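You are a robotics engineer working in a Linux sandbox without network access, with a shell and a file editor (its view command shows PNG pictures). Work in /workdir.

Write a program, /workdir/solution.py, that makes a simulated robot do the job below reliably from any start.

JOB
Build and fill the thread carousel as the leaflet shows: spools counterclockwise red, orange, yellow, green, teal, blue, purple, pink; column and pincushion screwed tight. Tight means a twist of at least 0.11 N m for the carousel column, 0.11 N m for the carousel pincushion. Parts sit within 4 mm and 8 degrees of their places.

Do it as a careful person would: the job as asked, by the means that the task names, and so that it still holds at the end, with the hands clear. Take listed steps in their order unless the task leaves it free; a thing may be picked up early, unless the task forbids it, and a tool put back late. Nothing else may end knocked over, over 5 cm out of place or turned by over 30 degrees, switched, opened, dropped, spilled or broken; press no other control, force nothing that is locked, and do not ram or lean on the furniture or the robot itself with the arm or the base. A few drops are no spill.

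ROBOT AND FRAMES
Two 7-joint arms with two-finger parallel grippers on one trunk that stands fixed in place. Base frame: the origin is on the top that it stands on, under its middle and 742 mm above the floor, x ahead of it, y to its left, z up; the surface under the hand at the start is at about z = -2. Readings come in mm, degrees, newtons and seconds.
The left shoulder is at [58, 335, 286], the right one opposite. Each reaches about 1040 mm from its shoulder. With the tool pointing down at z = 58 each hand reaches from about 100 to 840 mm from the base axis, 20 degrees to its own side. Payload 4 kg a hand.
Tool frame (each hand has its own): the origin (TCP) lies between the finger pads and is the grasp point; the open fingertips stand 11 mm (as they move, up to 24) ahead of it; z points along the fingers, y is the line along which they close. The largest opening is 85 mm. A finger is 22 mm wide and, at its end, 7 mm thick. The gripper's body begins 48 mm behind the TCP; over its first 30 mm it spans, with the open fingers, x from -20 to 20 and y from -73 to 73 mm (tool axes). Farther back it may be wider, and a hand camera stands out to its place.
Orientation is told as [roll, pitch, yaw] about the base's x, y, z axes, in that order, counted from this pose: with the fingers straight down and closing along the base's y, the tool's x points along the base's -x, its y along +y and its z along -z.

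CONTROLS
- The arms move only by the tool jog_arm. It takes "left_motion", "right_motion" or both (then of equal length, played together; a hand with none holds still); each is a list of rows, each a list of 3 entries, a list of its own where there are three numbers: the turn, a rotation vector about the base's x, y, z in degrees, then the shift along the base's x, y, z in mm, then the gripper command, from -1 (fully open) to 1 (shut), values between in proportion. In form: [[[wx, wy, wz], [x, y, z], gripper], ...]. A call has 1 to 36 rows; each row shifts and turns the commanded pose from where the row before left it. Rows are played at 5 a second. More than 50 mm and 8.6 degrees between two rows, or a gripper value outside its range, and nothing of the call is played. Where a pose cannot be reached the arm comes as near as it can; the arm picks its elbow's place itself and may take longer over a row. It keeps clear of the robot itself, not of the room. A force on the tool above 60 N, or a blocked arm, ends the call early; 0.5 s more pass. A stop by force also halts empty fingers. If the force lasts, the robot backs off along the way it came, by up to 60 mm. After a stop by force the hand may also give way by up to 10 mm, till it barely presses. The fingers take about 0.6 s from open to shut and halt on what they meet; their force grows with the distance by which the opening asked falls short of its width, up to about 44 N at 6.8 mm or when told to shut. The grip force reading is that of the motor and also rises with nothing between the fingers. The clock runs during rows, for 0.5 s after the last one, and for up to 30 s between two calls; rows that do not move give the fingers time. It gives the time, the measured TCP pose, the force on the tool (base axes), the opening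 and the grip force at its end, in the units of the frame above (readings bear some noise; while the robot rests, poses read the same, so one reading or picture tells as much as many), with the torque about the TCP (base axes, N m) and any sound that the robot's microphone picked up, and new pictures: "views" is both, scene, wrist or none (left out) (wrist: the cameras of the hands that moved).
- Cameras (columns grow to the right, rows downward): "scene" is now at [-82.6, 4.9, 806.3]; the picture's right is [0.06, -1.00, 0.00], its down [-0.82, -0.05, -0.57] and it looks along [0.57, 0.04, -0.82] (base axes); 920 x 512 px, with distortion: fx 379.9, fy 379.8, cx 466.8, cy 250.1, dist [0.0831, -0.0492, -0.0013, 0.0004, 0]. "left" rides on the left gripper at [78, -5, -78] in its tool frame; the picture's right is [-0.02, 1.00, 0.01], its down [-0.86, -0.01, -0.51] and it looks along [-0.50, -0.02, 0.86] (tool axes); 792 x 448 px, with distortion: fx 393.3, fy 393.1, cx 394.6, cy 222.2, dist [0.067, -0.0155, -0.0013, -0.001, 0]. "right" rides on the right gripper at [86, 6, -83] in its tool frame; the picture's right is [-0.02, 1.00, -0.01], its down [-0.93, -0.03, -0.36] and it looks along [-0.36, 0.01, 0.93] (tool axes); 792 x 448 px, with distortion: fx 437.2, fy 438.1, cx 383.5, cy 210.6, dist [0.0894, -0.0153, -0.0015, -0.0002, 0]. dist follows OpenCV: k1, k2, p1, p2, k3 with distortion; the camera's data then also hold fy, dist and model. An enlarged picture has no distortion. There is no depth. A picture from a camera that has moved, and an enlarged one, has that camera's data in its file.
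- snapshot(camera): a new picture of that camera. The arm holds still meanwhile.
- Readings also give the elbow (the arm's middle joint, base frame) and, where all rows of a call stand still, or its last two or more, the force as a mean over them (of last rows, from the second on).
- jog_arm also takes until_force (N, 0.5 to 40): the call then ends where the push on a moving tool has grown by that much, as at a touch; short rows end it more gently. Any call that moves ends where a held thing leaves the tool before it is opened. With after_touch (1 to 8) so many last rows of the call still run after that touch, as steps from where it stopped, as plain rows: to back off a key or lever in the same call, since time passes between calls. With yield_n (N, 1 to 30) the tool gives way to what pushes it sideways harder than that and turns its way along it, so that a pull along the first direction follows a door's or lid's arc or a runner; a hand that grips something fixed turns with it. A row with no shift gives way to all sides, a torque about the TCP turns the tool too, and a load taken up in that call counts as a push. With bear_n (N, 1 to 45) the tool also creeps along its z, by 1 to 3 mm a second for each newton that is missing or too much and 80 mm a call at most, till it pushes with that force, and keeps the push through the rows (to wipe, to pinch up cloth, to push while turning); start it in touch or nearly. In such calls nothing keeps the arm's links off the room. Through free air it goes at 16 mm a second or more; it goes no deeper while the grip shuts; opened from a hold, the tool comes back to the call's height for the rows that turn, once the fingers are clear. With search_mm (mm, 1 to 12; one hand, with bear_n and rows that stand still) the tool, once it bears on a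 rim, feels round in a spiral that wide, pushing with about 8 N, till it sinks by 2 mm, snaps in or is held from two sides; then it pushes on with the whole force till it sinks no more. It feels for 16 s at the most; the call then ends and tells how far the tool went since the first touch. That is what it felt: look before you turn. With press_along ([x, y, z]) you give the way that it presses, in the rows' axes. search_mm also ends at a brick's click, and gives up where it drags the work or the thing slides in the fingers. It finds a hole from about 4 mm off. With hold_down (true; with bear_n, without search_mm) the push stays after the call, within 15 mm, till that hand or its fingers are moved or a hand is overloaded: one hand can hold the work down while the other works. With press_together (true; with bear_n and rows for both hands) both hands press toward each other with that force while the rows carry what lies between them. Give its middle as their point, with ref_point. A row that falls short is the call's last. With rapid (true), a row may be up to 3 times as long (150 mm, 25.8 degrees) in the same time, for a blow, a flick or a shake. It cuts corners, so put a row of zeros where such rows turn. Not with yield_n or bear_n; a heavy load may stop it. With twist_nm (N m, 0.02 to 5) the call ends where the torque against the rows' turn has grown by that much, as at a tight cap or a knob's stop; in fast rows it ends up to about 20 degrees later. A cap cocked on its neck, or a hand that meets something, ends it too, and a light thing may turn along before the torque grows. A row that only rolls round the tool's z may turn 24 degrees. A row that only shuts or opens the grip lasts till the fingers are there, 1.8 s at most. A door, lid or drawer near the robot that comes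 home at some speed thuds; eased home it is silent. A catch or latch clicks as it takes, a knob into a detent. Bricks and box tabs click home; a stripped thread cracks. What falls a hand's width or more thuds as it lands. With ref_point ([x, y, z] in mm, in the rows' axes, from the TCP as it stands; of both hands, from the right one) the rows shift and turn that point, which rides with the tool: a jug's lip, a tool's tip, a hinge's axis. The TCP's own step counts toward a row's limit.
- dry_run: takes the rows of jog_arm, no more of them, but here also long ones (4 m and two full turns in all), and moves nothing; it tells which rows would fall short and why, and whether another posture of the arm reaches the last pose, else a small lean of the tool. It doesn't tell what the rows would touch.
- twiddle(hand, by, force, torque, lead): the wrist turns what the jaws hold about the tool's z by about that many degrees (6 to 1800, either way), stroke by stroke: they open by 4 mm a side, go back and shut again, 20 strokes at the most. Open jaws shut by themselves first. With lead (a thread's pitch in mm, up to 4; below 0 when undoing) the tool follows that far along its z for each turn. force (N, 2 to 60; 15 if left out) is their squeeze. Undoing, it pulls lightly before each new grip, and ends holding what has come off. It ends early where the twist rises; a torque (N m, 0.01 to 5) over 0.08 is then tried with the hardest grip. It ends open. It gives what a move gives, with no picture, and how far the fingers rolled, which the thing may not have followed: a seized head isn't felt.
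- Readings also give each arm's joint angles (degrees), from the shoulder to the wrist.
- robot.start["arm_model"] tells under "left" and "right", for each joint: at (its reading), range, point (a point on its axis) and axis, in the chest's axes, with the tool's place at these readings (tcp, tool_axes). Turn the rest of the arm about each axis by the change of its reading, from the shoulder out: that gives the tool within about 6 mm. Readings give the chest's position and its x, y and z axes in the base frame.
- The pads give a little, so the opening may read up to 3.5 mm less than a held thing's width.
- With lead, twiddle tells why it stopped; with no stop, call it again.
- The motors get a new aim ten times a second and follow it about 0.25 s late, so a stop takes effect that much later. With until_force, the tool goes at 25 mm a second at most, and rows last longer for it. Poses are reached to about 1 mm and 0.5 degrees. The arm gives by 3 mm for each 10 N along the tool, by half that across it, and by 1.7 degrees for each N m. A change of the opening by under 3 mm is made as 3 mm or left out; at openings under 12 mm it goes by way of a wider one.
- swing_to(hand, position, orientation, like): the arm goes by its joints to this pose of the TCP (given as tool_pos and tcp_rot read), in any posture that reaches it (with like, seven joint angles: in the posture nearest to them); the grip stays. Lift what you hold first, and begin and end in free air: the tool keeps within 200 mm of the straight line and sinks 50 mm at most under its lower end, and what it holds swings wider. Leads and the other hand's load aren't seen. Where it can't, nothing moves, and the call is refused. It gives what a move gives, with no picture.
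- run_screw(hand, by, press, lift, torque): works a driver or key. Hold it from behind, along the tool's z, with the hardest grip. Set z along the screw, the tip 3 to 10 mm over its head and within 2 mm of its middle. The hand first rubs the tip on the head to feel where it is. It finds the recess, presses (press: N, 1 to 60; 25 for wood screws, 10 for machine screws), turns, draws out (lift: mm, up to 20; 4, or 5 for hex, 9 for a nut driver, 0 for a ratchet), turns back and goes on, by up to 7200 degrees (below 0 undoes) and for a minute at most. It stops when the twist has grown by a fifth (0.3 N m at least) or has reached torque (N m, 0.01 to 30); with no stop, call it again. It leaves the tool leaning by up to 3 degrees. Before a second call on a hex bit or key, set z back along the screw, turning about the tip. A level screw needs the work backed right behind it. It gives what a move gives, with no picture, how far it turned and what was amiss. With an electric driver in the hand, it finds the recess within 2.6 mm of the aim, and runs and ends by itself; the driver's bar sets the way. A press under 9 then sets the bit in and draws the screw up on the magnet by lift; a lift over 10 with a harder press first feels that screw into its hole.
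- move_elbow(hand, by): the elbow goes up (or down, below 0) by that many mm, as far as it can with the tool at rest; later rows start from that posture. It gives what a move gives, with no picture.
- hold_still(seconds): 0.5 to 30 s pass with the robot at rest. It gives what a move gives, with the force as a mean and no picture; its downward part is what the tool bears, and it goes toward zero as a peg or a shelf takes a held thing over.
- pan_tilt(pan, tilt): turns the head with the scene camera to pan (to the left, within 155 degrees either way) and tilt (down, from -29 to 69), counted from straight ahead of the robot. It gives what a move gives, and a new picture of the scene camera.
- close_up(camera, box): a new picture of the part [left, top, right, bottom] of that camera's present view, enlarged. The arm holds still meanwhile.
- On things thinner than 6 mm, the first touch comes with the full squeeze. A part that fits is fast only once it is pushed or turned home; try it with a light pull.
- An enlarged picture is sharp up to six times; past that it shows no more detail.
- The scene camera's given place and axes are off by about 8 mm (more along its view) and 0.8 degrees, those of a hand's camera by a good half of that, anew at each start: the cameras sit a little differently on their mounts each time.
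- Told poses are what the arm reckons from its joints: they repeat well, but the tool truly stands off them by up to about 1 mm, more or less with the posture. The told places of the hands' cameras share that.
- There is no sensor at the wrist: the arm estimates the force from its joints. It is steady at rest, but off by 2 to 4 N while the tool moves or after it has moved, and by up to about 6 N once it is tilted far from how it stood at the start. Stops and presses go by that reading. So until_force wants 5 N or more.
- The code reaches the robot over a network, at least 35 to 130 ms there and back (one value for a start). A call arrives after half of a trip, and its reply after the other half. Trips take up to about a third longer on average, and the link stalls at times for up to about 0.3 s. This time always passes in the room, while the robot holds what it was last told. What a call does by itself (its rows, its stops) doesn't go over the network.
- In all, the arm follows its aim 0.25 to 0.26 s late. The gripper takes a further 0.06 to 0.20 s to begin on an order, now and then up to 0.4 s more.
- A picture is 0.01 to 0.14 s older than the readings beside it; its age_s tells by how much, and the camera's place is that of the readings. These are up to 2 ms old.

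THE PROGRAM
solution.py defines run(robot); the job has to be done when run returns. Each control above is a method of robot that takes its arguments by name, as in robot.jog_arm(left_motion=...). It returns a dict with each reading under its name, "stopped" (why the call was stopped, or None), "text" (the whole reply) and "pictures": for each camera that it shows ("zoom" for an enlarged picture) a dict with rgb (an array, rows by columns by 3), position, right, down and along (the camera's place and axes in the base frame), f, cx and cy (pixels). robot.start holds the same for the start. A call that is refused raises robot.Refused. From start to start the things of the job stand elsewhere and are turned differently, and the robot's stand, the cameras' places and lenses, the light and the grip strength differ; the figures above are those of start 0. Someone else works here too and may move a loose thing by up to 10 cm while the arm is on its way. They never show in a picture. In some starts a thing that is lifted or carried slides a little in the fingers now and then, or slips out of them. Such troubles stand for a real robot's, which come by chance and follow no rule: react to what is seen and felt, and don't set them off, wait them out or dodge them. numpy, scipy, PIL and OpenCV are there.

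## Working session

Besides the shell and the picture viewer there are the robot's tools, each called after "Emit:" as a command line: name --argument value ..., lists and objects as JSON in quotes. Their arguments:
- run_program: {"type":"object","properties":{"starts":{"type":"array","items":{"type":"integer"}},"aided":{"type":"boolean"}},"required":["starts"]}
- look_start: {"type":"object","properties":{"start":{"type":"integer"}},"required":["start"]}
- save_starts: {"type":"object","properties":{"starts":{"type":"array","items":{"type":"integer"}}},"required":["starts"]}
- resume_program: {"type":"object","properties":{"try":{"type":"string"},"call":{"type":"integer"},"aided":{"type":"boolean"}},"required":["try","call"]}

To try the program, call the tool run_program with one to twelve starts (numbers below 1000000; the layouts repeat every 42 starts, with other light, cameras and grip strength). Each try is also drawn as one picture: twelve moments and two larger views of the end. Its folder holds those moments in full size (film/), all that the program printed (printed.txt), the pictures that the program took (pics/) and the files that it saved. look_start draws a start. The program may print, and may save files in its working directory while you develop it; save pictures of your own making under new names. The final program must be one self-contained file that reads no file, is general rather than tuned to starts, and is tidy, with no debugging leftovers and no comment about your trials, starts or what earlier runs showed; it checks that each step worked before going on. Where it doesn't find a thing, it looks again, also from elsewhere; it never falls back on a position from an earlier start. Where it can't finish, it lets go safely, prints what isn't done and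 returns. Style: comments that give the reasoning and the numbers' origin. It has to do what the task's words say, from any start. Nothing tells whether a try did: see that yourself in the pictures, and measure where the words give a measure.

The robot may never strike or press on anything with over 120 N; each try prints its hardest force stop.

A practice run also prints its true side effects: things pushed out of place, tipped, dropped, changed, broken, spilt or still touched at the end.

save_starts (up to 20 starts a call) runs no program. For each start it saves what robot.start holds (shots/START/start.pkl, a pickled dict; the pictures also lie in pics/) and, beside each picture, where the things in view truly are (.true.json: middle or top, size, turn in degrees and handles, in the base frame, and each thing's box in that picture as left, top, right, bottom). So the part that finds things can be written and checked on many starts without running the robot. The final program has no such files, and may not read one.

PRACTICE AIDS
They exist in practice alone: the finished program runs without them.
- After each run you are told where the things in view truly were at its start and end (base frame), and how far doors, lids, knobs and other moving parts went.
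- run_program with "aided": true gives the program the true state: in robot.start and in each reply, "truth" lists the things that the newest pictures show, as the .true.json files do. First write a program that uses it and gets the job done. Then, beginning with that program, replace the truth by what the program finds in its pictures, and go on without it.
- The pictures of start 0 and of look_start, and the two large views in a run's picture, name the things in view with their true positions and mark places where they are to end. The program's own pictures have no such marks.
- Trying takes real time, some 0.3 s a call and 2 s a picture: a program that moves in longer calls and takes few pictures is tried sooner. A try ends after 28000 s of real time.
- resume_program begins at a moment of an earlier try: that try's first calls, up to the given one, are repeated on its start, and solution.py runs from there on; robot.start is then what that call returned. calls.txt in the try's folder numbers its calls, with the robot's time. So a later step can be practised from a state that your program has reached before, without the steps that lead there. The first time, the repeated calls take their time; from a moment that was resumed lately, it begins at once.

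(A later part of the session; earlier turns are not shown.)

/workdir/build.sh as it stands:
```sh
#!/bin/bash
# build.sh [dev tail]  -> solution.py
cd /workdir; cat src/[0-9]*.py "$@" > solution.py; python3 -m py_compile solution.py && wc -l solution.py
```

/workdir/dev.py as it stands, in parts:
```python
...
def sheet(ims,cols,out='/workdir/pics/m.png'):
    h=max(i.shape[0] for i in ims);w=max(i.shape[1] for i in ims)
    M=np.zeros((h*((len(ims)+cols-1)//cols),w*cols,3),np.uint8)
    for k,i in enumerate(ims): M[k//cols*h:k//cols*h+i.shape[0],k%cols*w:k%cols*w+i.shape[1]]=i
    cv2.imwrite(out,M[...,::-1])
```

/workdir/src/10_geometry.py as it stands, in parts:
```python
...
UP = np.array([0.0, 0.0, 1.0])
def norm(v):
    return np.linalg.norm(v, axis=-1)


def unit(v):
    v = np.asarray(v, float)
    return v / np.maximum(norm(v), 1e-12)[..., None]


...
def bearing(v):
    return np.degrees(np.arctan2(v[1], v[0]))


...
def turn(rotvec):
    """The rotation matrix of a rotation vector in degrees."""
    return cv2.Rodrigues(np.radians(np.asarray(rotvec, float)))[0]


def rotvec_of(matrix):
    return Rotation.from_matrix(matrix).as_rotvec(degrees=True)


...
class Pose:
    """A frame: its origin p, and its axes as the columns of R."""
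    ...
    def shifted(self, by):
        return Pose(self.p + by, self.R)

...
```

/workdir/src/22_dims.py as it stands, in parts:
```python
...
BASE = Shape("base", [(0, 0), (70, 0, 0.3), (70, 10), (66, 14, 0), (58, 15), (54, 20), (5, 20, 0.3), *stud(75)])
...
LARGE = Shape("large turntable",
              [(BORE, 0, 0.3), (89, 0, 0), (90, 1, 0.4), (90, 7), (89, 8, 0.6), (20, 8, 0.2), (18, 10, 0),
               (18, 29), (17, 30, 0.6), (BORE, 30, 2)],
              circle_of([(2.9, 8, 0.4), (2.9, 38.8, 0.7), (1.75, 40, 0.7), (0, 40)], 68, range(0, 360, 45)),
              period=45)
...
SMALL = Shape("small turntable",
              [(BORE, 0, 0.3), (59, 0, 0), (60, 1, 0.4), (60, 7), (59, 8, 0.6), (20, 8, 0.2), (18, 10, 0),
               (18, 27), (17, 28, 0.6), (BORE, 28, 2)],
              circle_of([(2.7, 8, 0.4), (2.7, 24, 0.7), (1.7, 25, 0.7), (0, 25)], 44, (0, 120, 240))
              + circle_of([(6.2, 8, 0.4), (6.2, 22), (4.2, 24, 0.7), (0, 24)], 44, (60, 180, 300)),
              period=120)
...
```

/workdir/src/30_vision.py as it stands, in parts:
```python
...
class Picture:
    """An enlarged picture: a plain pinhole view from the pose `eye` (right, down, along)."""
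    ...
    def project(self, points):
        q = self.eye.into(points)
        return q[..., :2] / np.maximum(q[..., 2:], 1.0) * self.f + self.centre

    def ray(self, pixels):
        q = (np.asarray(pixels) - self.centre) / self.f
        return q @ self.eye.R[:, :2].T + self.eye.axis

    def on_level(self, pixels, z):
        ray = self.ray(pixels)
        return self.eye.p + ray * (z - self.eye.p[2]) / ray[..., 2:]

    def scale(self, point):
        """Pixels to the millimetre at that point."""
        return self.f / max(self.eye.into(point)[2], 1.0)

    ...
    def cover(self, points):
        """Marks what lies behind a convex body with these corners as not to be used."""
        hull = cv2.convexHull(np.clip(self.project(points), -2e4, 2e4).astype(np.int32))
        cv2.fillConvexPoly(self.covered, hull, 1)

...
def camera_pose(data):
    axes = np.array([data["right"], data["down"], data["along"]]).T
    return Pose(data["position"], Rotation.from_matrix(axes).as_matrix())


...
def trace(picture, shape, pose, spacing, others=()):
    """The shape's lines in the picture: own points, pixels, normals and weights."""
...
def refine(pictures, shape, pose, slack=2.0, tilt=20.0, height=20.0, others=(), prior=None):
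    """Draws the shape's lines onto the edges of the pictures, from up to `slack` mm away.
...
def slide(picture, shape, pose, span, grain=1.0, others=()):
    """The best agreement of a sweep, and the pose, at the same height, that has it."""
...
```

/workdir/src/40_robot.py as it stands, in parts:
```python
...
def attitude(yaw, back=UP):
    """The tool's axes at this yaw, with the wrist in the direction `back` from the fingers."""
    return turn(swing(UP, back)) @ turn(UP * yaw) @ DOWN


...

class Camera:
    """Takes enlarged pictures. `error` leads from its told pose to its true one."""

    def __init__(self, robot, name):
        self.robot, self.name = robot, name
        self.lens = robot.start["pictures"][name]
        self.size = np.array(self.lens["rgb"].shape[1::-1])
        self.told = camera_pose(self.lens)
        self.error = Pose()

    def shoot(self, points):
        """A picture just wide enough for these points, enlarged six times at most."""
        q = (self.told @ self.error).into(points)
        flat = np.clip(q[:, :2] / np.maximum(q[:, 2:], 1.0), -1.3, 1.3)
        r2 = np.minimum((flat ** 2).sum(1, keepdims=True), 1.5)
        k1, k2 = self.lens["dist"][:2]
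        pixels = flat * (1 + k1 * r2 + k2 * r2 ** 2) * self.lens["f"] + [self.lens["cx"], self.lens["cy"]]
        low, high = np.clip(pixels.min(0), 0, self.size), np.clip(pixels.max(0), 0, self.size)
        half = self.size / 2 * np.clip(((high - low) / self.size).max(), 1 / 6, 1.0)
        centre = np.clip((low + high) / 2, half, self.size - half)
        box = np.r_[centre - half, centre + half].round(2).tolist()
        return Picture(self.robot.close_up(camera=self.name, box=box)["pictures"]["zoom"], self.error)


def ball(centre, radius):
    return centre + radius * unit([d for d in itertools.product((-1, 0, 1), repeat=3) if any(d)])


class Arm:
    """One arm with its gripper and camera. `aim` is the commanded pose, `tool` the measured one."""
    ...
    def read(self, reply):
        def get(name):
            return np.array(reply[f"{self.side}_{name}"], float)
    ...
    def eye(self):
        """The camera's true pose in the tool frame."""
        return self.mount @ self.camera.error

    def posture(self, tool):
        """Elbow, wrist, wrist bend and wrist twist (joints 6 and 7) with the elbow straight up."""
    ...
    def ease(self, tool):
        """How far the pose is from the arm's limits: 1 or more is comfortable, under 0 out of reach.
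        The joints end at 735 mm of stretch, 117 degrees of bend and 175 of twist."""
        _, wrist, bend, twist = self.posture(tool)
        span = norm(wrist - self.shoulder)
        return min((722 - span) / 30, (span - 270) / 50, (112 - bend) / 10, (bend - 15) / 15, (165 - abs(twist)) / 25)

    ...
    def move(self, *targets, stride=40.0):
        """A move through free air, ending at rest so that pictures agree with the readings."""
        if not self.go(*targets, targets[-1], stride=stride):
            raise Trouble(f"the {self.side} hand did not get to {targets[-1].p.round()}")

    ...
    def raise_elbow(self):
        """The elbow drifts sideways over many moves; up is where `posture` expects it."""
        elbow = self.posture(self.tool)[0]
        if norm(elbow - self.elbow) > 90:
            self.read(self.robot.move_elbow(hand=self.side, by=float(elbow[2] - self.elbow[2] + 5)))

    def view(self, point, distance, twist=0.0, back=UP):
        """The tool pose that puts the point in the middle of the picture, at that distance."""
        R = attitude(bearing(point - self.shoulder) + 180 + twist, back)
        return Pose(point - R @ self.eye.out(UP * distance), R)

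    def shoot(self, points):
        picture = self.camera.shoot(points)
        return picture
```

```bash
cd /workdir && python3 - <<'E'
s=open('src/40_robot.py').read()
s=s.replace('''class Camera:
    """Takes''','''def tip_reach(opening):
    """How far the fingertips stand ahead of the TCP: they swing on 57.5 mm links, from 11 to 24 mm."""
    return np.sqrt(57.5 ** 2 - (opening / 2 - 5.7) ** 2) - 33.0


def finger_boxes(opening):
    """Both fingers as boxes (low and high corner, tool frame): the pad, then its rib and links in steps."""
    inner, tip = opening / 2, tip_reach(opening)
    steps = [(11, 8, 0, 38), (8, 15, 4, 14), (11, 21, 14, 25), (14, 27, 25, 36), (20, 33, 36, 55)]
    boxes = [[(-x, inner, tip - far), (x, inner + thick, tip - near)] for x, thick, near, far in steps]
    boxes = np.array(boxes + [[(-20, 8, -95), (20, 75, tip - 55)]], float)
    mirrored = boxes.copy()
    mirrored[:, :, 1] = -boxes[:, ::-1, 1]
    return np.concatenate([boxes, mirrored])


# The palm, the wrist, the plug on its one side and the two cameras on the other.
HAND_BOXES = np.array([[(-20, -40, -64), (20, 40, -56)], [(-38, -43, -140), (38, 43, -62)],
                       [(-48, -48, -360), (48, 48, -125)], [(-72, -22, -140), (-35, 22, -80)],
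                       [(35, -28, -125), (108, 28, -65)], [(30, -48, -178), (88, 48, -130)]], float)


def corners(box):
    return np.array(list(itertools.product(*box.T)))


class Camera:
    """Takes''')
s=s.replace('''        picture = self.camera.shoot(points)
        return picture
''','''        picture = self.camera.shoot(points)
        for box in finger_boxes(self.opening):
            if box[0, 2] > -90:
                picture.cover(self.tool.out(corners(box + [[-0.7], [0.7]])))
        return picture
''')
open('src/40_robot.py','w').write(s)
E
cat >> src/30_vision.py <<'E'

def calibrate(sightings, error, leeway):
    """Finds a camera's mounting error from fits of things at known places.

    `sightings` lists (picture, fit, place). All places may be off together by about `leeway` mm.
    Gives the error, that shift, and the worst picture's mean miss in mm.
    """
    def misses(x):
        for picture, fit, place in sightings:
            picture.eye = picture.told @ Pose(x[:3], turn(x[3:6]))
            own, normals, places, trust = fit.matches
            pixels = picture.project(place.out(own) + x[6:])
            yield ((pixels * normals).sum(1) - places) * np.sqrt(trust) / picture.scale(place.p)

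    # The cameras sit within about 8 mm and 0.8 degrees of their told poses.
    spread = np.repeat([8.0, 0.8, leeway], 3)
    start = np.r_[error.p, rotvec_of(error.R), 0, 0, 0]
    x = least_squares(lambda x: np.concatenate([*misses(x), 0.5 * x / spread]), start, loss="soft_l1").x
    return Pose(x[:3], turn(x[3:6])), x[6:], max(np.abs(miss).mean() for miss in misses(x))

E
cat > devlib.py <<'E'

import pickle,time
np.set_printoptions(precision=2,suppress=True,linewidth=170)
LOG=[]
def keep(tag,p,**k):
    LOG.append(dict(tag=tag,png=cv2.imencode('.png',p.rgb)[1],cov=cv2.imencode('.png',p.covered)[1],f=p.f,centre=p.centre,told=(p.told.p,p.told.R),eye=(p.eye.p,p.eye.R),**k));return p
E
cat > tail_sv.py <<'E'
def find_big(picture, shape, z, spots):
    tries=[slide(picture,shape,Pose([x,y,z]),60,1.5) for x,y in spots]
    return max(tries,key=lambda t:t[0])
def run(robot):
    A={s:Arm(robot,s) for s in('left','right')};S=Camera(robot,'scene')
    def park(a): a.move(Pose([400,500*a.sign,300],attitude(180)));a.raise_elbow()
    for a in A.values(): park(a);print(a.joints,a.elbow,a.posture(a.tool)[0])
    S.told=camera_pose(robot.pan_tilt(pan=0,tilt=55)['pictures']['scene'])
    wide=keep('wide',S.shoot(corners(np.array([[120,-480,0],[740,560,0]]))))
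    sc,base=find_big(wide,BASE,5,itertools.product(range(350,700,100),range(-400,501,100)));print(sc,base.p)
    p=keep('sbase',S.shoot(ball(base.out(BASE.middle),100)))
    f=refine([p],BASE,slide(p,BASE,base,10)[1],3,tilt=.5,height=3);base=Pose(f.pose.p);print(f.score,base.p)
    cells=[np.array([x,y,10.]) for y in(-300,45,390) for x in(390,610)]
    box=corners(np.array([[-135,-200,-10],[135,200,20]]))
    for c in cells: keep('scene',S.shoot(c+box),c=c)
    for n,a in A.items():
        sg=[];m=base.out([0,0,25]);out=unit((m-a.shoulder)*[1,1,0]);side=np.cross(UP,out)
        for tw,d,back in[(0,260,-.2*out),(90,250,-.3*out),(30,230,.45*side-.3*out),(0,300,-.5*out+0*side),(-30,230,-.45*side-.3*out),(-90,250,-.3*out)]:
            if m[0]<500: back=back+.3*out
            v=a.view(m,d,tw,unit(UP+back));a.move(v)
            p=keep('cal',a.shoot(ball(m,90)),hand=n)
            s,q=slide(p,BASE,base,30,1.5);f=refine([p],BASE,q,3,tilt=1);print(n,v.p,'%.2f %.2f %.2f'%(a.ease(v),s,f.score),f.pose.p);sg.append((p,f,base))
        for k in range(2):
            e,sh,miss=calibrate(sg,a.camera.error,50);a.camera.error=e;base=base.shifted(sh);print(e.p,rotvec_of(e.R),base.p,miss)
            sg=[(p,refine([p],BASE,base,1,tilt=.3,height=.5),base) for p,_,_ in sg]
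        v=Pose([520,a.sign*150,280],attitude(180+a.sign*20,unit([.5,0,1])));a.move(v)
        keep('leaflet',a.shoot(ball(np.array([220,0,100.]),400)),hand=n)
        for c in cells:
            if (c[1]>0)==(a.sign>0):
                out=unit((c-a.shoulder)*[1,1,0])
                v=a.view(c,300,-bearing(out),unit(UP-(.25 if c[0]>500 else 0)*out));print(v.p,a.ease(v));a.move(v)
                keep('hand',a.shoot(c+box),c=c,hand=n)
        park(a);print(a.joints,a.elbow,a.reply['time'])
    pickle.dump(dict(log=LOG,base=base.p),open('sv.pkl','wb'))
E
./build.sh devlib.py tail_sv.py
```

```text
660 solution.py
```

Emit:
run_program --starts '[0,5]' --aided true

```text
start 0: the program ran to its end; ended at 92 s after 53 calls; force stops 0; side effects: none; picture: runs/009_start0/film.png
truly, at the start (base frame, mm): carousel base middle [407.0, -19.0, 46.0], turned 122.0 degrees; bearing ring middle [630.0, -262.0, 11.0], turned -20.0 degrees; large turntable middle [444.0, -276.0, 28.0], turned -177.0 degrees; carousel spool middle [597.0, 48.0, 30.0], turned 64.0 degrees; carousel spool middle [560.0, 210.0, 30.0], turned -107.0 degrees; carousel spool middle [438.0, 265.0, 30.0], turned 94.0 degrees; carousel spool middle [347.0, 265.0, 30.0], turned -146.0 degrees; carousel spool middle [585.0, 371.0, 30.0], turned -50.0 degrees; carousel spool middle [631.0, 324.0, 13.0], turned -93.0 degrees; carousel spool middle [310.0, 160.0, 30.0], turned -163.0 degrees; carousel spool middle [536.0, 276.0, 30.0], turned 98.0 degrees; small turntable middle [386.0, 362.0, 22.0], turned 81.0 degrees; carousel bobbin middle [595.0, -217.0, 14.0], turned -145.0 degrees; carousel thimble middle [584.0, -4.0, 19.0], turned -95.0 degrees; carousel bobbin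 middle [366.0, -167.0, 14.0], turned 46.0 degrees; carousel thimble middle [613.0, 98.0, 9.0], turned 166.0 degrees
truly, at the end (base frame, mm): carousel base middle [407.0, -19.0, 46.0], turned 122.0 degrees; bearing ring middle [630.0, -262.0, 11.0], turned -20.0 degrees; large turntable middle [444.0, -276.0, 28.0], turned -177.0 degrees; carousel spool middle [597.0, 48.0, 30.0], turned 64.0 degrees; carousel spool middle [560.0, 210.0, 30.0], turned -107.0 degrees; carousel spool middle [438.0, 265.0, 30.0], turned 94.0 degrees; carousel spool middle [347.0, 265.0, 30.0], turned -146.0 degrees; carousel spool middle [585.0, 371.0, 30.0], turned -50.0 degrees; carousel spool middle [631.0, 324.0, 13.0], turned -93.0 degrees; carousel spool middle [310.0, 160.0, 30.0], turned -163.0 degrees; carousel spool middle [536.0, 276.0, 30.0], turned 98.0 degrees; small turntable middle [386.0, 362.0, 22.0], turned 81.0 degrees; carousel bobbin middle [595.0, -217.0, 14.0], turned -145.0 degrees; carousel thimble middle [584.0, -4.0, 19.0], turned -95.0 degrees; carousel bobbin middle [366.0, -167.0, 14.0], turned 46.0 degrees; carousel thimble middle [613.0, 98.0, 9.0], turned 166.0 degrees
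[-39.4  11.5 -15.2  95.3   2.9  73.6  23.6] [119.9 386.9 697.9] [128.36 369.25 699.26]
[-29.9  10.9  -3.4  95.5   0.4  73.6  26.6] [ 125.8 -374.1  699. ] [ 128.94 -369.42  699.38]
0.8482127693931872 [394.36 -14.66   5.  ]
0.7270133185812176 [391.68 -15.39  14.58]
left [430.95 -71.69 179.95] 3.50 0.50 0.15 [399.21 -26.38  10.19]
left [433.84  10.69 177.36] 3.03 0.52 0.13 [400.65 -17.11  10.22]
left [460.92  -2.2  145.07] 3.58 0.43 0.29 [406.12 -22.74   6.84]
left [408.94 -49.72 231.5 ] 2.58 0.70 0.78 [409.71 -25.6   16.89]
left [357.15 -87.49 138.1 ] 3.54 0.63 0.68 [405.99 -29.04  12.28]
left [349.51 -41.47 177.36] 2.90 0.89 0.71 [400.38 -24.45  15.1 ]
[-3.54  2.94  5.08] [-0.23  0.78 -1.23] [405.17 -21.    12.25] 1.3188436848435077
[0.52 3.67 8.98] [ 0.02 -0.33 -0.02] [406.67 -20.03   9.45] 0.7253354107014083
[471.27  32.37 196.92] 3.3320291336193253
[649.08  54.53 210.21] 2.9495126340553695
[471.27 377.37 196.92] 2.797271546195328
[643.79 372.64 210.64] 2.4410432893261307
[-47.   12.1 -24.9  95.5   5.4  73.3  20.9] [114.2 395.9 698. ] 59.6
right [421.7    0.8  192.41] 3.74 0.72 0.61 [405.75 -19.02   6.51]
right [398.95 -19.39 184.8 ] 2.91 0.84 0.67 [406.18 -19.97   6.36]
right [365.15  19.84 153.03] 3.31 0.80 0.70 [406.73 -19.53   6.16]
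right [391.61 -26.25 232.25] 2.30 0.87 0.78 [405.63 -18.48   6.23]
right [440.67 -55.67 156.72] 3.33 0.82 0.70 [406.07 -17.96   6.86]
right [414.39 -20.68 184.8 ] 2.97 0.81 0.70 [407.14 -18.78   6.37]
[-1.09  2.84 -2.04] [ 0.47  0.41 -0.25] [406.65 -19.29   8.42] 0.14018053085919813
[-1.1   2.97 -2.09] [ 0.49  0.42 -0.25] [406.65 -19.29   8.45] 0.13817698816087742
[ 413.39 -293.44  204.84] 2.6698621558047138
[ 585.53 -296.5   204.78] 2.0274094066453103
[-31.4  11.   -5.6  95.5   1.2  73.7  25.6] [ 125.1 -376.1  699. ] 91.8

start 5: the program ran to its end; ended at 93 s after 53 calls; force stops 0; side effects: none; picture: runs/009_start5/film.png
truly, at the start (base frame, mm): carousel base middle [598.0, 23.0, 39.0], turned -98.0 degrees; bearing ring middle [633.0, -361.0, 7.0], turned 11.0 degrees; large turntable middle [448.0, -295.0, 21.0], turned -6.0 degrees; carousel spool middle [480.0, 228.0, 23.0], turned -69.0 degrees; carousel spool middle [479.0, 98.0, 23.0], turned -68.0 degrees; carousel spool middle [402.0, 179.0, 23.0], turned -180.0 degrees; carousel spool middle [343.0, 52.0, 6.0], turned 88.0 degrees; carousel spool middle [623.0, 118.0, 23.0], turned 85.0 degrees; carousel spool middle [537.0, 358.0, 23.0], turned -154.0 degrees; carousel spool middle [525.0, 293.0, 23.0], turned 86.0 degrees; carousel spool middle [654.0, 277.0, 23.0], turned 112.0 degrees; small turntable middle [434.0, 357.0, 15.0], turned 65.0 degrees; carousel bobbin middle [645.0, -257.0, 7.0], turned -27.0 degrees; carousel thimble middle [643.0, 389.0, 0.0], turned 166.0 degrees; carousel bobbin middle [354.0, -159.0, 1.0], turned 83.0 degrees; carousel thimble middle [418.0, 222.0, 12.0], turned -38.0 degrees
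truly, at the end (base frame, mm): carousel base middle [598.0, 23.0, 39.0], turned -98.0 degrees; bearing ring middle [633.0, -361.0, 7.0], turned 11.0 degrees; large turntable middle [448.0, -295.0, 21.0], turned -6.0 degrees; carousel spool middle [480.0, 228.0, 23.0], turned -69.0 degrees; carousel spool middle [479.0, 98.0, 23.0], turned -68.0 degrees; carousel spool middle [402.0, 179.0, 23.0], turned -180.0 degrees; carousel spool middle [343.0, 52.0, 6.0], turned 88.0 degrees; carousel spool middle [623.0, 118.0, 23.0], turned 85.0 degrees; carousel spool middle [537.0, 358.0, 23.0], turned -154.0 degrees; carousel spool middle [525.0, 293.0, 23.0], turned 86.0 degrees; carousel spool middle [654.0, 277.0, 23.0], turned 112.0 degrees; small turntable middle [434.0, 357.0, 15.0], turned 65.0 degrees; carousel bobbin middle [645.0, -257.0, 7.0], turned -27.0 degrees; carousel thimble middle [643.0, 389.0, 0.0], turned 166.0 degrees; carousel bobbin middle [354.0, -159.0, 1.0], turned 83.0 degrees; carousel thimble middle [418.0, 222.0, 12.0], turned -38.0 degrees
[-22.3  10.8   5.7  95.9  -1.4  73.5  28.1] [131.  365.1 699.1] [129.53 369.58 699.72]
[-32.8  11.1  -7.3  95.4   1.6  73.7  25. ] [ 125.  -378.1  699. ] [ 129.65 -369.48  699.37]
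0.7447162445420866 [602.85  24.23   5.  ]
0.7344634097807707 [600.97  24.65   3.9 ]
left [587.1   24.81 191.94] 2.74 0.75 0.66 [595.57  27.77  -3.27]
left [576.57  57.57 177.34] 1.78 0.68 0.56 [594.31  21.09  -3.43]
left [605.6   82.81 150.49] 2.60 0.70 0.64 [593.23  23.81  -4.02]
left [547.27  47.29 222.88] 1.00 0.83 0.77 [596.8   26.96  -4.25]
left [543.2  -14.48 144.31] 2.58 0.82 0.67 [599.06  29.62  -1.32]
left [549.14  35.54 173.5 ] 1.66 0.76 0.62 [602.46  25.75  -2.06]
[ 2.77 -1.41 -5.93] [ 0.12 -0.06 -0.04] [597.19  24.02   1.65] 0.16015930528179737
[ 2.77 -1.35 -5.95] [ 0.13 -0.05 -0.03] [597.19  24.02   1.66] 0.16010930123443703
[420.8   40.28 204.67] 3.1329101602183766
[598.27  62.75 206.  ] 2.5015071730380667
[420.8  385.28 204.67] 2.6879553019927114
[592.92 380.54 206.18] 2.0773216419388
[-23.8  10.6   4.1  96.   -1.1  73.2  28.3] [129.1 365.9 699.1] 58.7
right [625.54  29.77 183.02] 2.54 0.69 0.58 [595.75  16.34  -4.39]
right [543.69  50.68 163.33] 1.89 0.73 0.58 [606.4   22.12  -1.69]
right [569.96  79.75 140.42] 2.93 0.69 0.61 [600.64  15.28  -0.29]
right [593.12   7.44 224.46] 1.40 0.82 0.77 [597.39  17.15  -5.68]
right [639.47 -40.97 130.46] 2.88 0.75 0.65 [590.89  20.95  -5.22]
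right [584.   -47.07 157.13] 1.68 0.83 0.68 [590.15  26.94  -4.34]
[-3.62 -4.76 -7.1 ] [-0.21 -0.36 -0.18] [597.14  24.     1.3 ] 0.12882904478728738
[-3.61 -4.76 -7.1 ] [-0.21 -0.36 -0.19] [597.14  24.     1.3 ] 0.1271603708579112
[ 460.81 -317.24  187.96] 2.6333525348159417
[ 635.66 -320.1   199.52] 2.2612919352727445
[-33.9  11.3  -8.4  95.3   1.5  73.7  25.1] [ 124.  -380.   699.1] 92.7
```

```bash
cd /workdir && for s in 0 5; do cp runs/009_start$s/sv.pkl data/sv$s.pkl; done; cat >> dev.py <<'E'
def pic_of(l):
    p=Picture(dict(rgb=cv2.imdecode(l['png'],1),f=l['f'],cx=l['centre'][0],cy=l['centre'][1],position=l['told'][0],right=l['told'][1][:,0],down=l['told'][1][:,1],along=l['told'][1][:,2]))
    p.eye=Pose(*l['eye']);p.covered=cv2.imdecode(l['cov'],0);p.tag=l['tag'];p.l=l;return p
def load(f):
    D=pickle.load(open(f,'rb'));D['pics']=[pic_of(l) for l in D['log']];return D
E
cat > t8.py <<'E'
exec(open('dev.py').read())
D=load('data/sv5.pkl')
P=D['pics']
sheet([cv2.resize(p.rgb,(660,370),interpolation=cv2.INTER_AREA) for t in('wide','leaflet','scene','hand') for p in P if p.tag==t],3)
E
python3 t8.py
```

```text
(no output)
```

View /workdir/pics/m.png

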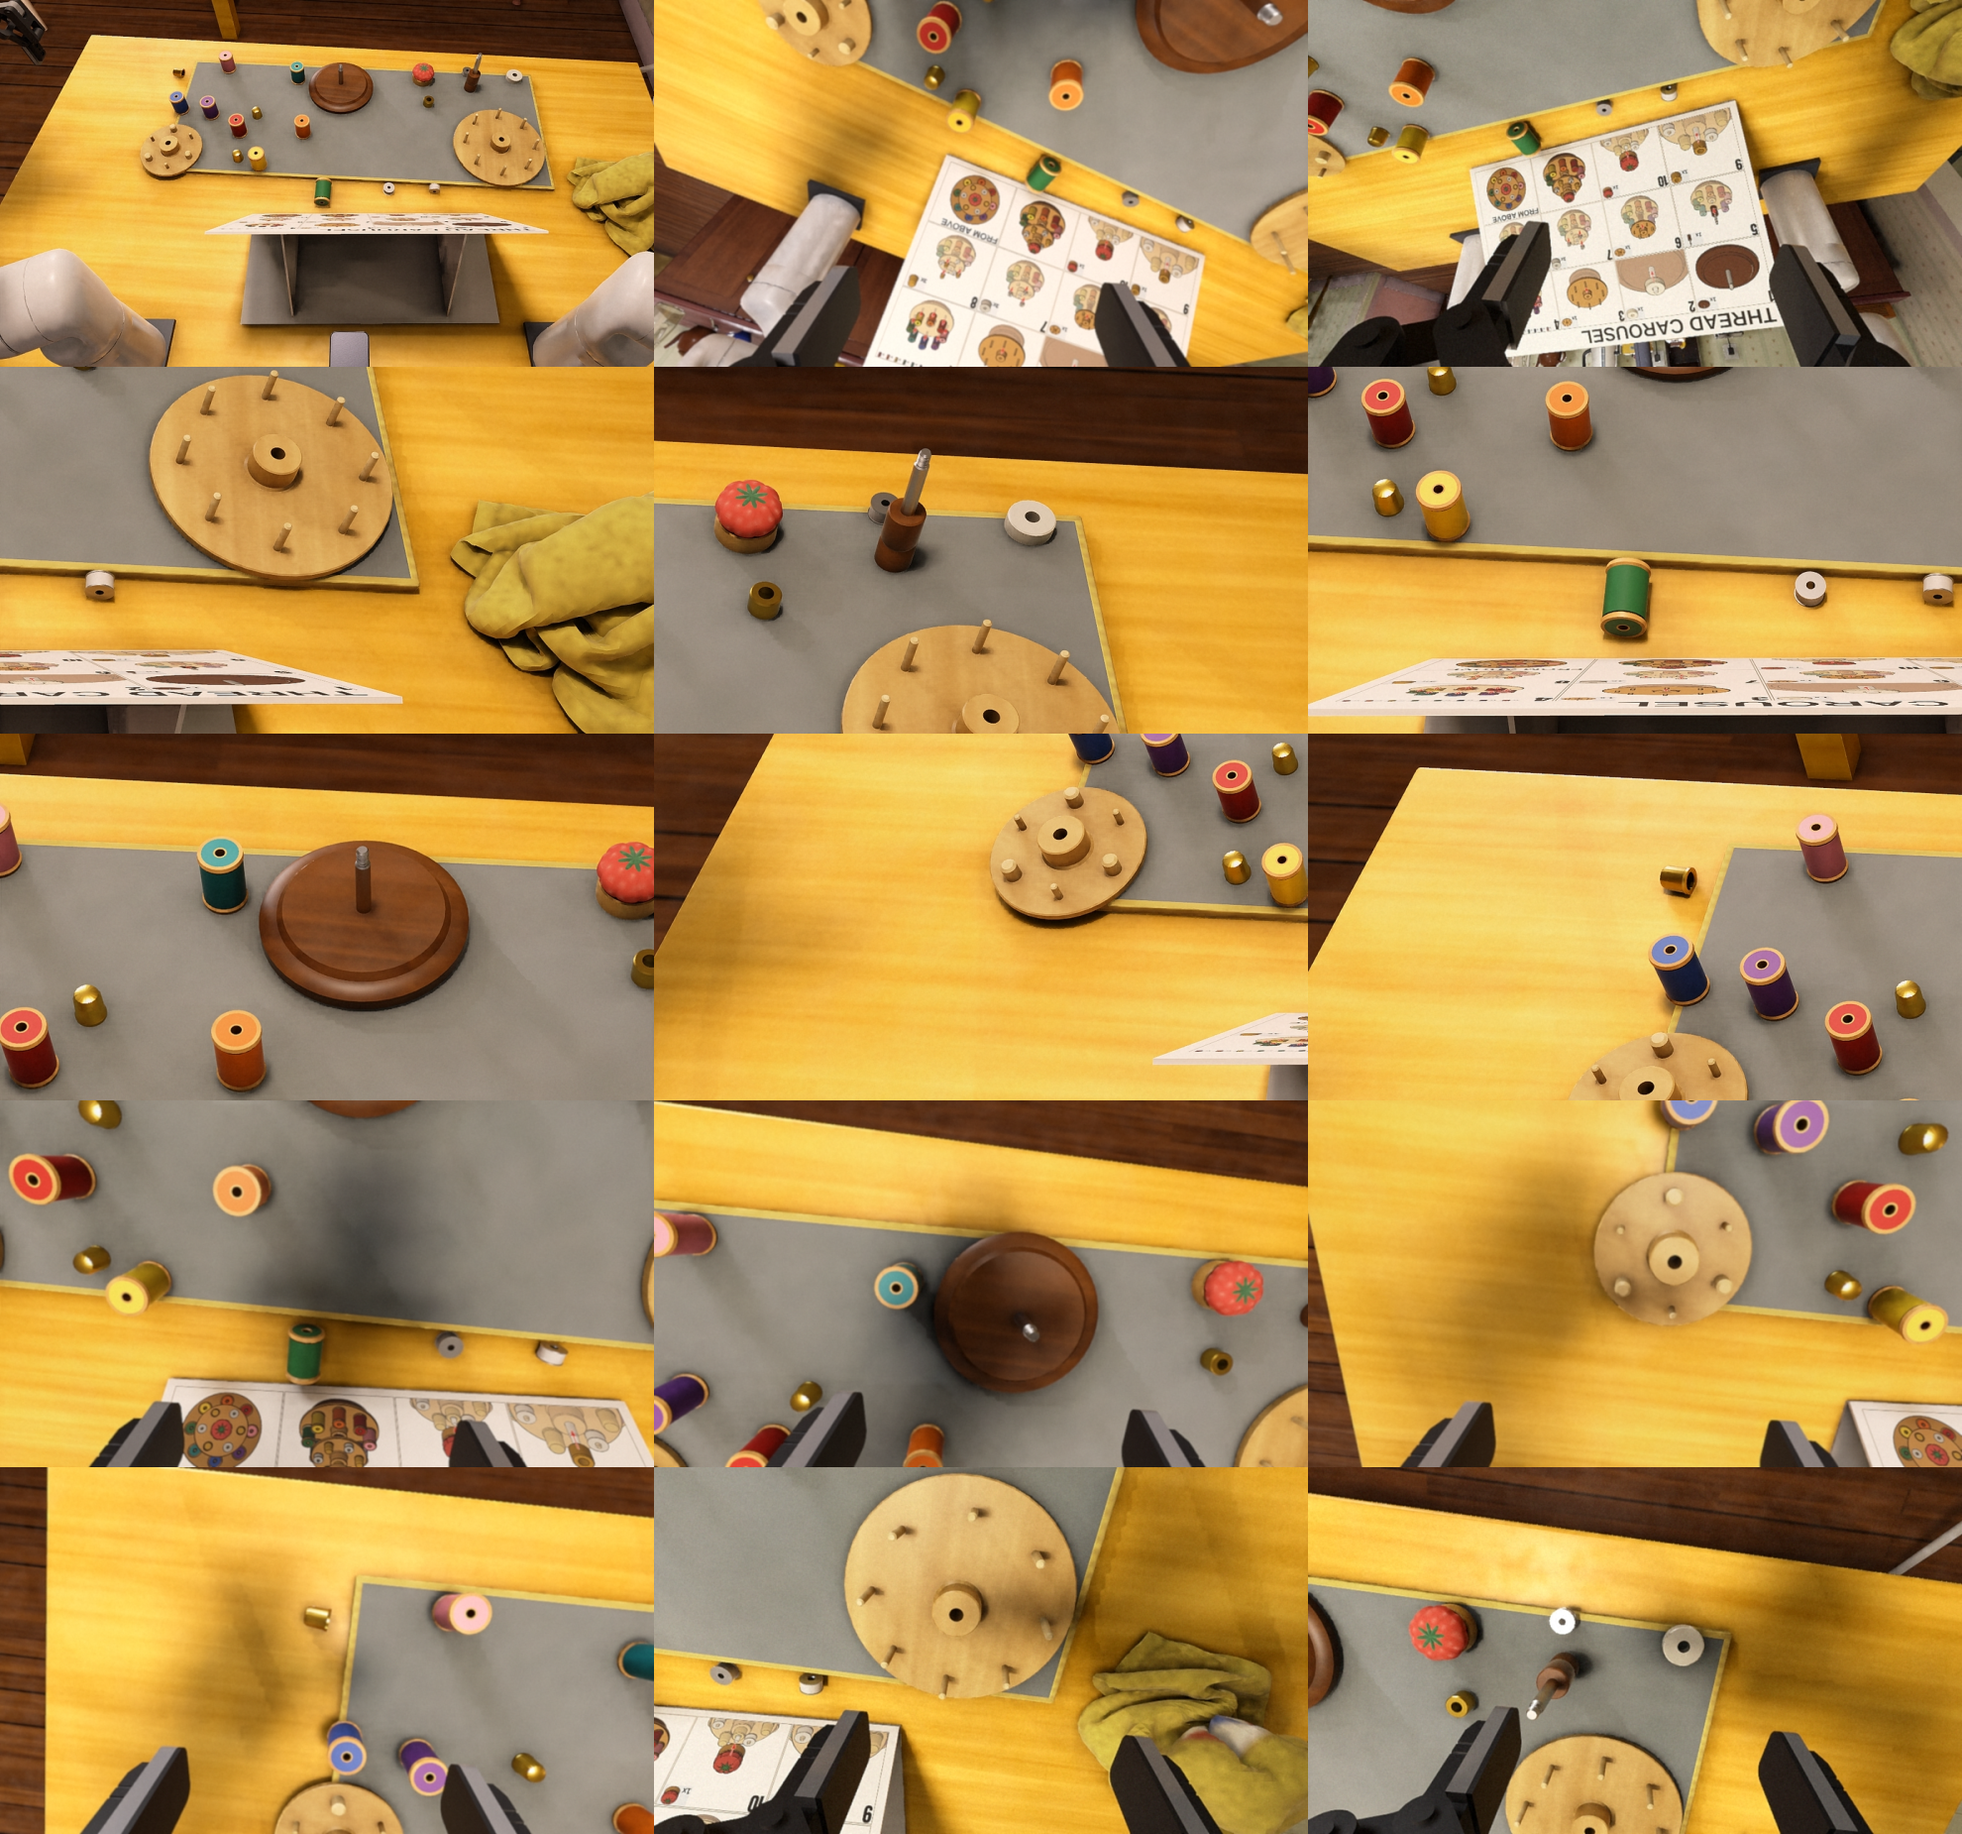

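```bash
cd /workdir && python3 - <<'E'
s=open('src/30_vision.py').read()
s=s.replace('''
def calibrate(''','''
def locate(pictures, shape, guesses, span, grain=1.5, best=3, others=(), **priors):
    """The best fit from these guesses, each up to `span` mm off; they are sifted in the first picture."""
    tries = sorted((slide(pictures[0], shape, guess, span, grain, others) for guess in guesses), key=lambda t: -t[0])
    fits = [refine(pictures, shape, pose, 2 * grain, others=others, **priors) for _, pose in tries[:best]]
    return max(fits, key=lambda fit: fit.score)


def calibrate(''')
open('src/30_vision.py','w').write(s)
E
cat > t8.py <<'E'
exec(open('dev.py').read())
def prep(s,verbose=True):
    D=load(f'data/sv{s}.pkl');P=D['pics'];base=Pose(D['base'])
    for h in('left','right'):
        cal=[p for p in P if p.tag=='cal' and p.l['hand']==h];e=Pose()
        for p in cal:p.eye=p.told
        sg=[(p,locate([p],BASE,[base.shifted(UP*z) for z in range(-20,21,5)],30,best=2,tilt=1),base) for p in cal]
        for k in range(2):
            e,sh,miss=calibrate(sg,e,50);base=base.shifted(sh);sg=[(p,refine([p],BASE,base,1,tilt=.3,height=.5),base) for p in cal]
        if verbose:print(h,e.p,rotvec_of(e.R),base.p,round(miss,2))
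        for p in P:
            if p.l.get('hand')==h:p.eye=p.told@e
    wide=P[0];sg=[(P[1],locate([P[1]],BASE,[base.shifted(UP*z) for z in(-15,0,15)],40,tilt=1),base)]
    e,_,_=calibrate(sg,Pose(),.01);wide.eye=wide.told@e
    for sh in(LARGE,SMALL):
        t=time.time()
        f=locate([wide],sh,[Pose([x,y,base.p[2]]) for x in range(350,700,100) for y in range(-400,501,100)],60,best=1,tilt=3,height=2)
        f=locate([wide],sh,[Pose(f.pose.p,turn(UP*y)) for y in range(0,sh.period,3)],10,tilt=10,height=3)
        hp=max([p for p in P if p.tag=='hand'],key=lambda p:trace(p,sh,f.pose,5)[3].sum()/p.scale(f.pose.p))
        g=locate([hp],sh,[f.pose],10,tilt=10,height=3)
        sp=max([p for p in P if p.tag=='scene'],key=lambda p:trace(p,sh,f.pose,5)[3].sum()/p.scale(f.pose.p));sp.eye=sp.told@e
        k=locate([sp],sh,[g.pose],10,tilt=1,height=3);sg.append((sp,k,g.pose))
        if verbose:print(sh.name,np.array([f.score,g.score,k.score]),f.pose.p,g.pose.p,g.pose.tilt,time.time()-t)
    e,_,miss=calibrate(sg,e,.01)
    if verbose:print('scene',e.p,rotvec_of(e.R),miss)
    for p in P:
        if 'hand' not in p.l:p.eye=p.told@e
    return P,base
if __name__=='__main__':
  for s in(0,5):
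    P,base=prep(s);pickle.dump([(p.eye.p,p.eye.R) for p in P],open(f'data/eyes{s}.pkl','wb'))
  sheet([cv2.resize(P[0].rgb,None,fx=2,fy=2,interpolation=cv2.INTER_CUBIC)]+[cv2.resize(p.rgb,None,fx=2,fy=2,interpolation=cv2.INTER_CUBIC) for p in P if p.tag=='leaflet'][1:],1)
E
python3 t8.py
```

```text
left [1.62 3.18 9.88] [ 0.01 -0.57 -0.01] [406.79 -20.     8.42] 0.15
right [-1.1   2.97 -2.09] [ 0.49  0.42 -0.25] [406.65 -19.29   8.45] 0.14
large turntable [0.58 0.62 0.57] [ 445.7  -275.75    8.53] [ 443.72 -275.67    9.62] 0.39023396157515416 0.37819647789001465
small turntable [0.53 0.52 0.51] [383.8  362.28   8.52] [385.94 361.11   7.9 ] 0.7778352539417347 0.3542506694793701
scene [-4.61 -6.74 17.98] [ 0.12  0.54 -0.03] 0.19833635597146718
left [ 2.77 -1.35 -5.95] [ 0.13 -0.05 -0.03] [597.19  24.02   1.66] 0.16
right [-3.61 -4.76 -7.1 ] [-0.21 -0.36 -0.19] [597.14  24.     1.3 ] 0.13
large turntable [0.59 0.57 0.57] [ 447.28 -293.62    1.68] [ 447.98 -294.01    2.21] 0.5284589203156529 0.4231913089752197
small turntable [0.52 0.55 0.55] [435.72 358.78   1.22] [434.48 357.12   1.93] 0.6961422477908265 0.35761475563049316
scene [0.71 1.21 1.36] [-0.18  0.04 -0.42] 0.1830542922229274
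```

View /workdir/pics/m.png

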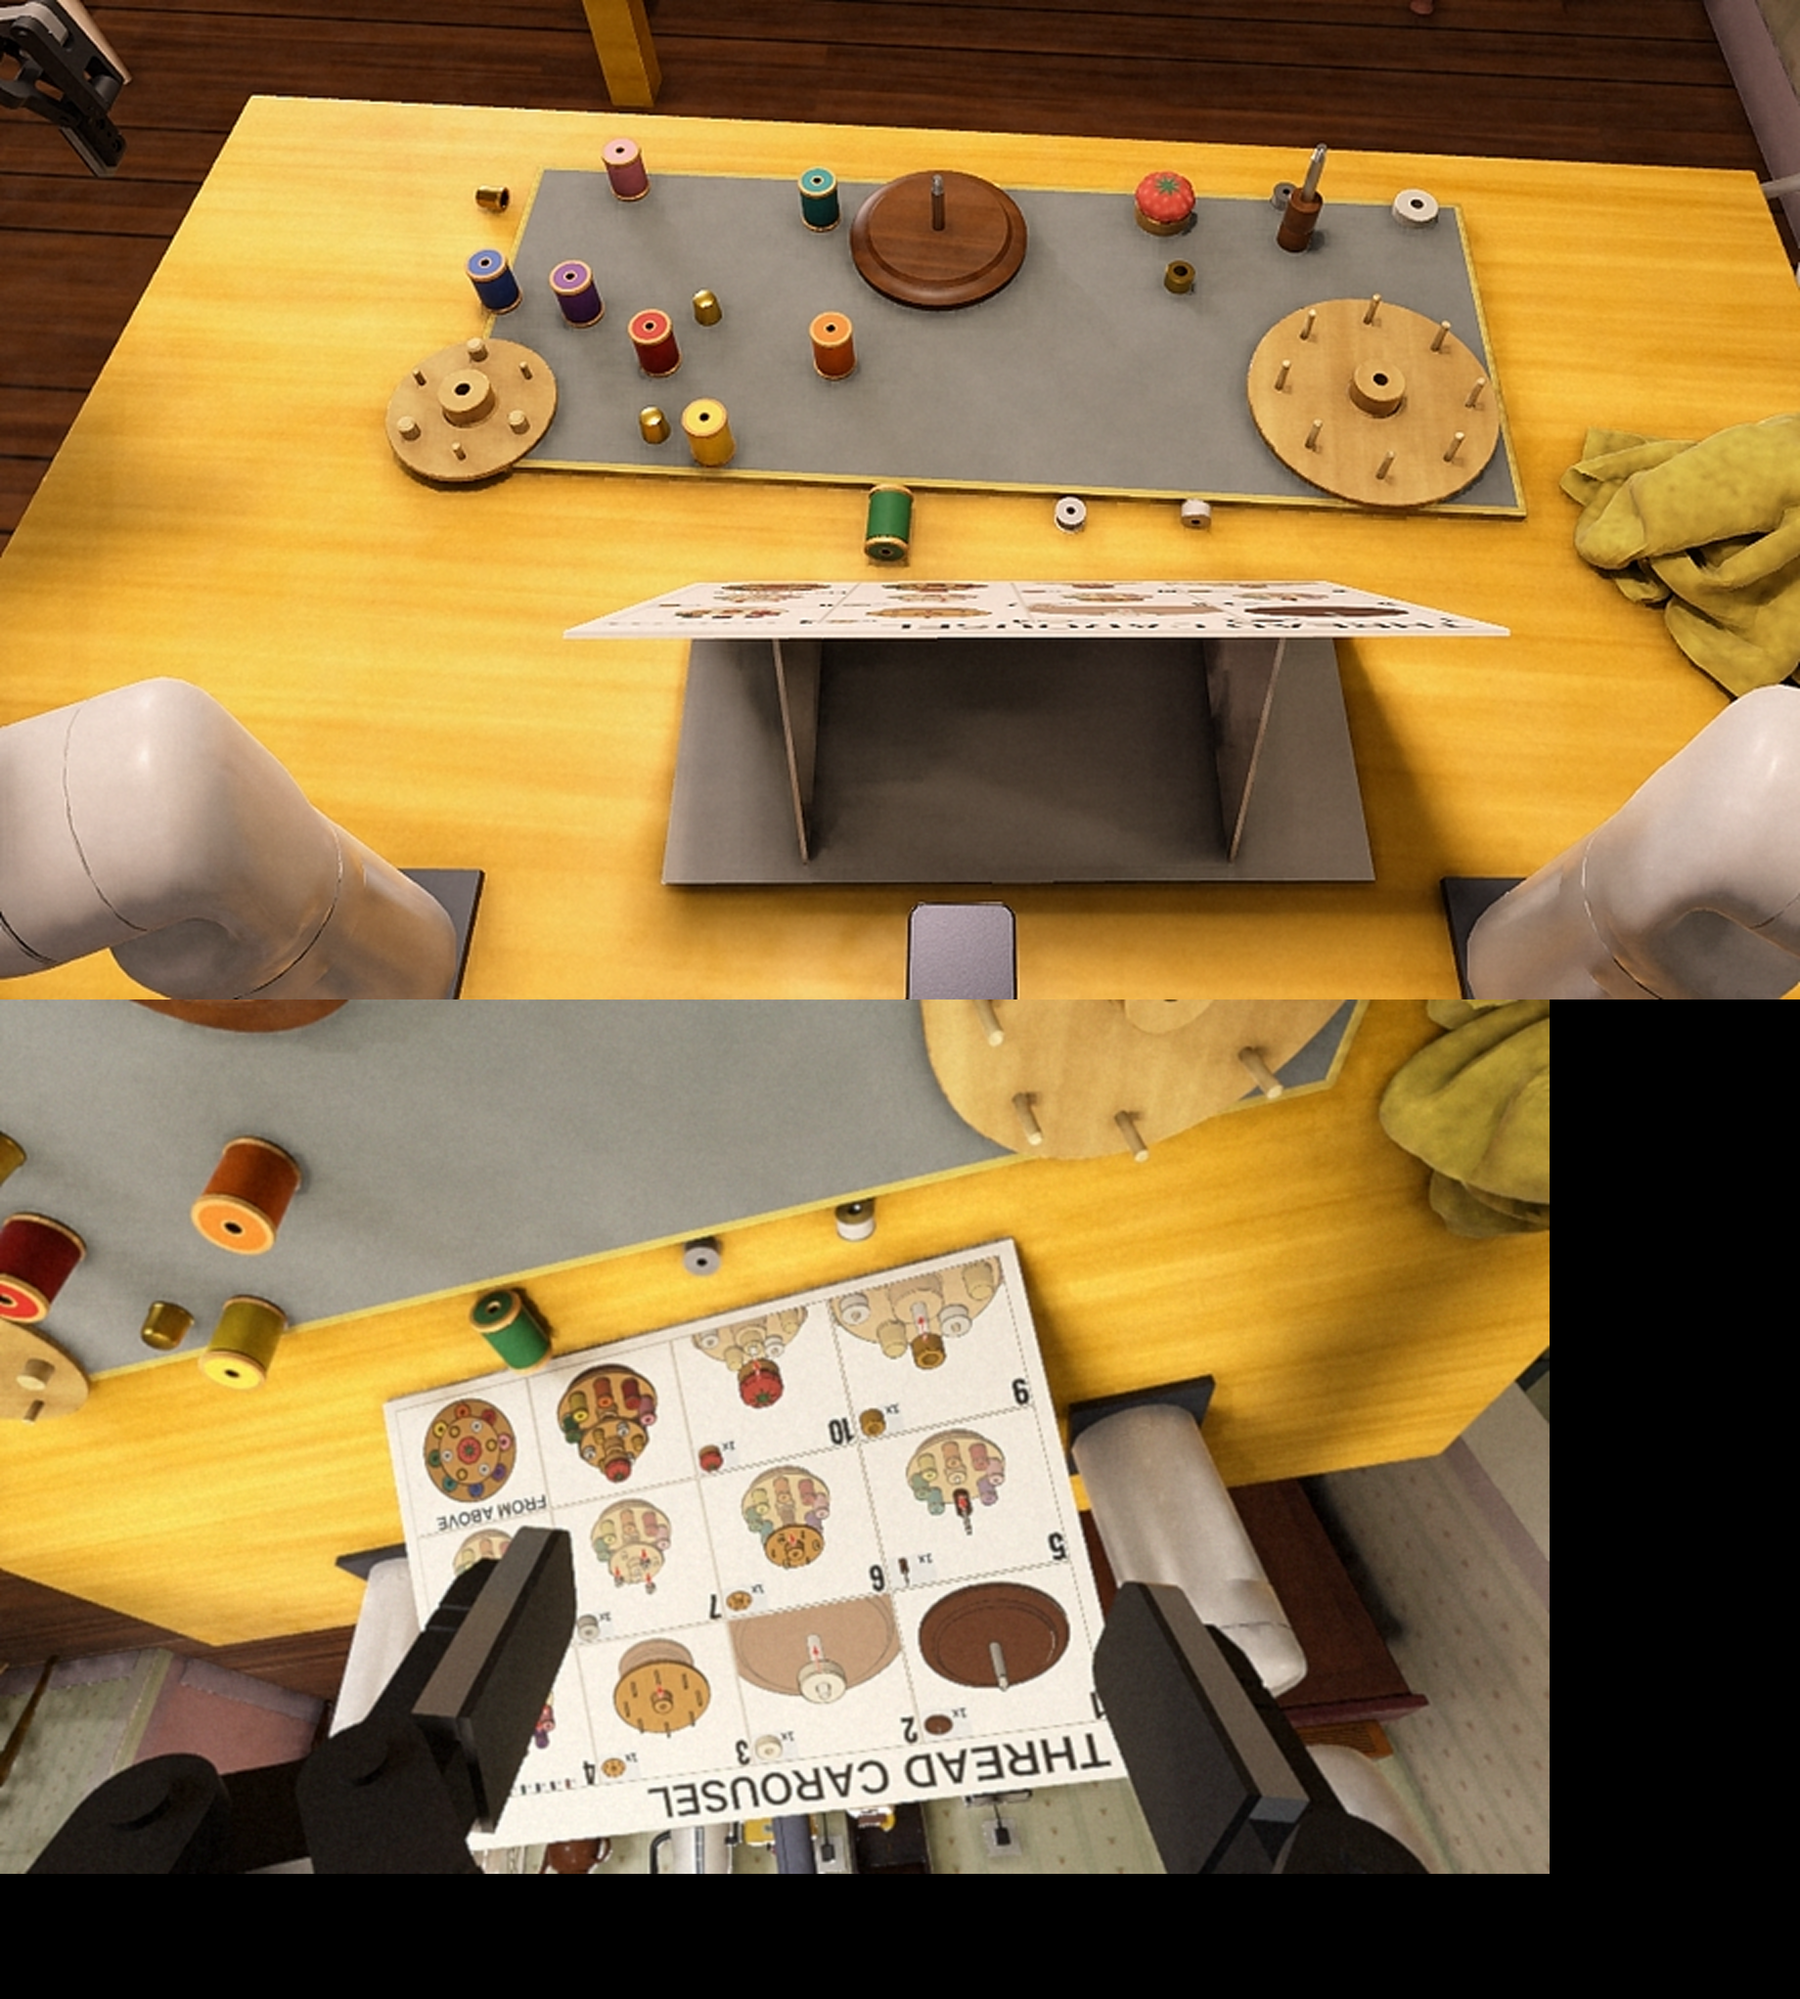

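```bash
cd /workdir && cat >> dev.py <<'E'
def loadsv(s):
    D=load(f'/workdir/data/sv{s}.pkl')
    try:
        for p,e in zip(D['pics'],pickle.load(open(f'/workdir/data/eyes{s}.pkl','rb'))):p.eye=Pose(*e)
    except FileNotFoundError: pass
    return D
E
cat > t9.py <<'E'
exec(open('dev.py').read())
D=loadsv(5);P=D['pics'];w=P[0];h=[p for p in P if p.tag=='leaflet'][1];z=D['base'][2]
k=1840/1820/2
px=lambda u:np.array(u)*k-.25
m=[w.on_level(px(u),z) for u in[(552,172),(1473,211),(1535,513),(540,466)]]
print(np.array(m),norm(m[0]-m[1]),norm(m[1]-m[2]),bearing(m[0]-m[1]),bearing(m[1]-m[2]),bearing(m[3]-m[2]))
print('outer',w.on_level(px([(1543,520),(546,169)]),z),'table',w.on_level(px([(254,97),(1773,174)]),z-10))
def tri(a,b):
    A=np.zeros((3,3));B=np.zeros(3)
    for p,u in((w,a),(h,b)):
        r=unit(p.ray(px(u)));M=np.eye(3)-np.outer(r,r);A+=M;B+=M@p.eye.p
    X=np.linalg.solve(A,B);return X,norm(w.project(X)-px(a))
for a,b in[((703,590),(387,1417-1011)),((1343,588),(1024,1252-1011)),((571,638),(478,1871-1011))]:print(tri(a,b))
print(w.on_level(px([(703,590),(1343,588),(670,892),(1389,889)]),z-7))
E
python3 t9.py
```

```text
[[ 673.07  351.05    1.3 ]
 [ 638.16 -396.48    1.3 ]
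 [ 362.32 -382.54    1.3 ]
 [ 393.77  306.57    1.3 ]] 748.3384139404154 276.19138304216676 87.3265306956194 -2.8920752795352622 87.38742775359984
outer [[ 356.93 -386.77    1.3 ]
 [ 676.36  356.59    1.3 ]] table [[ 767.94  629.61   -8.7 ]
 [ 690.76 -660.4    -8.7 ]]
(array([301.52, 180.82,  -3.96]), np.float64(1.0238378034581348))
(array([ 307.23, -242.46,   -3.95]), np.float64(0.9321981797122216))
(array([149.59, 171.9 , 259.86]), np.float64(6.872302860467321))
[[ 303.22  182.4    -5.7 ]
 [ 308.17 -244.23   -5.7 ]
 [ 110.69  177.63   -5.7 ]
 [ 115.33 -242.37   -5.7 ]]
```

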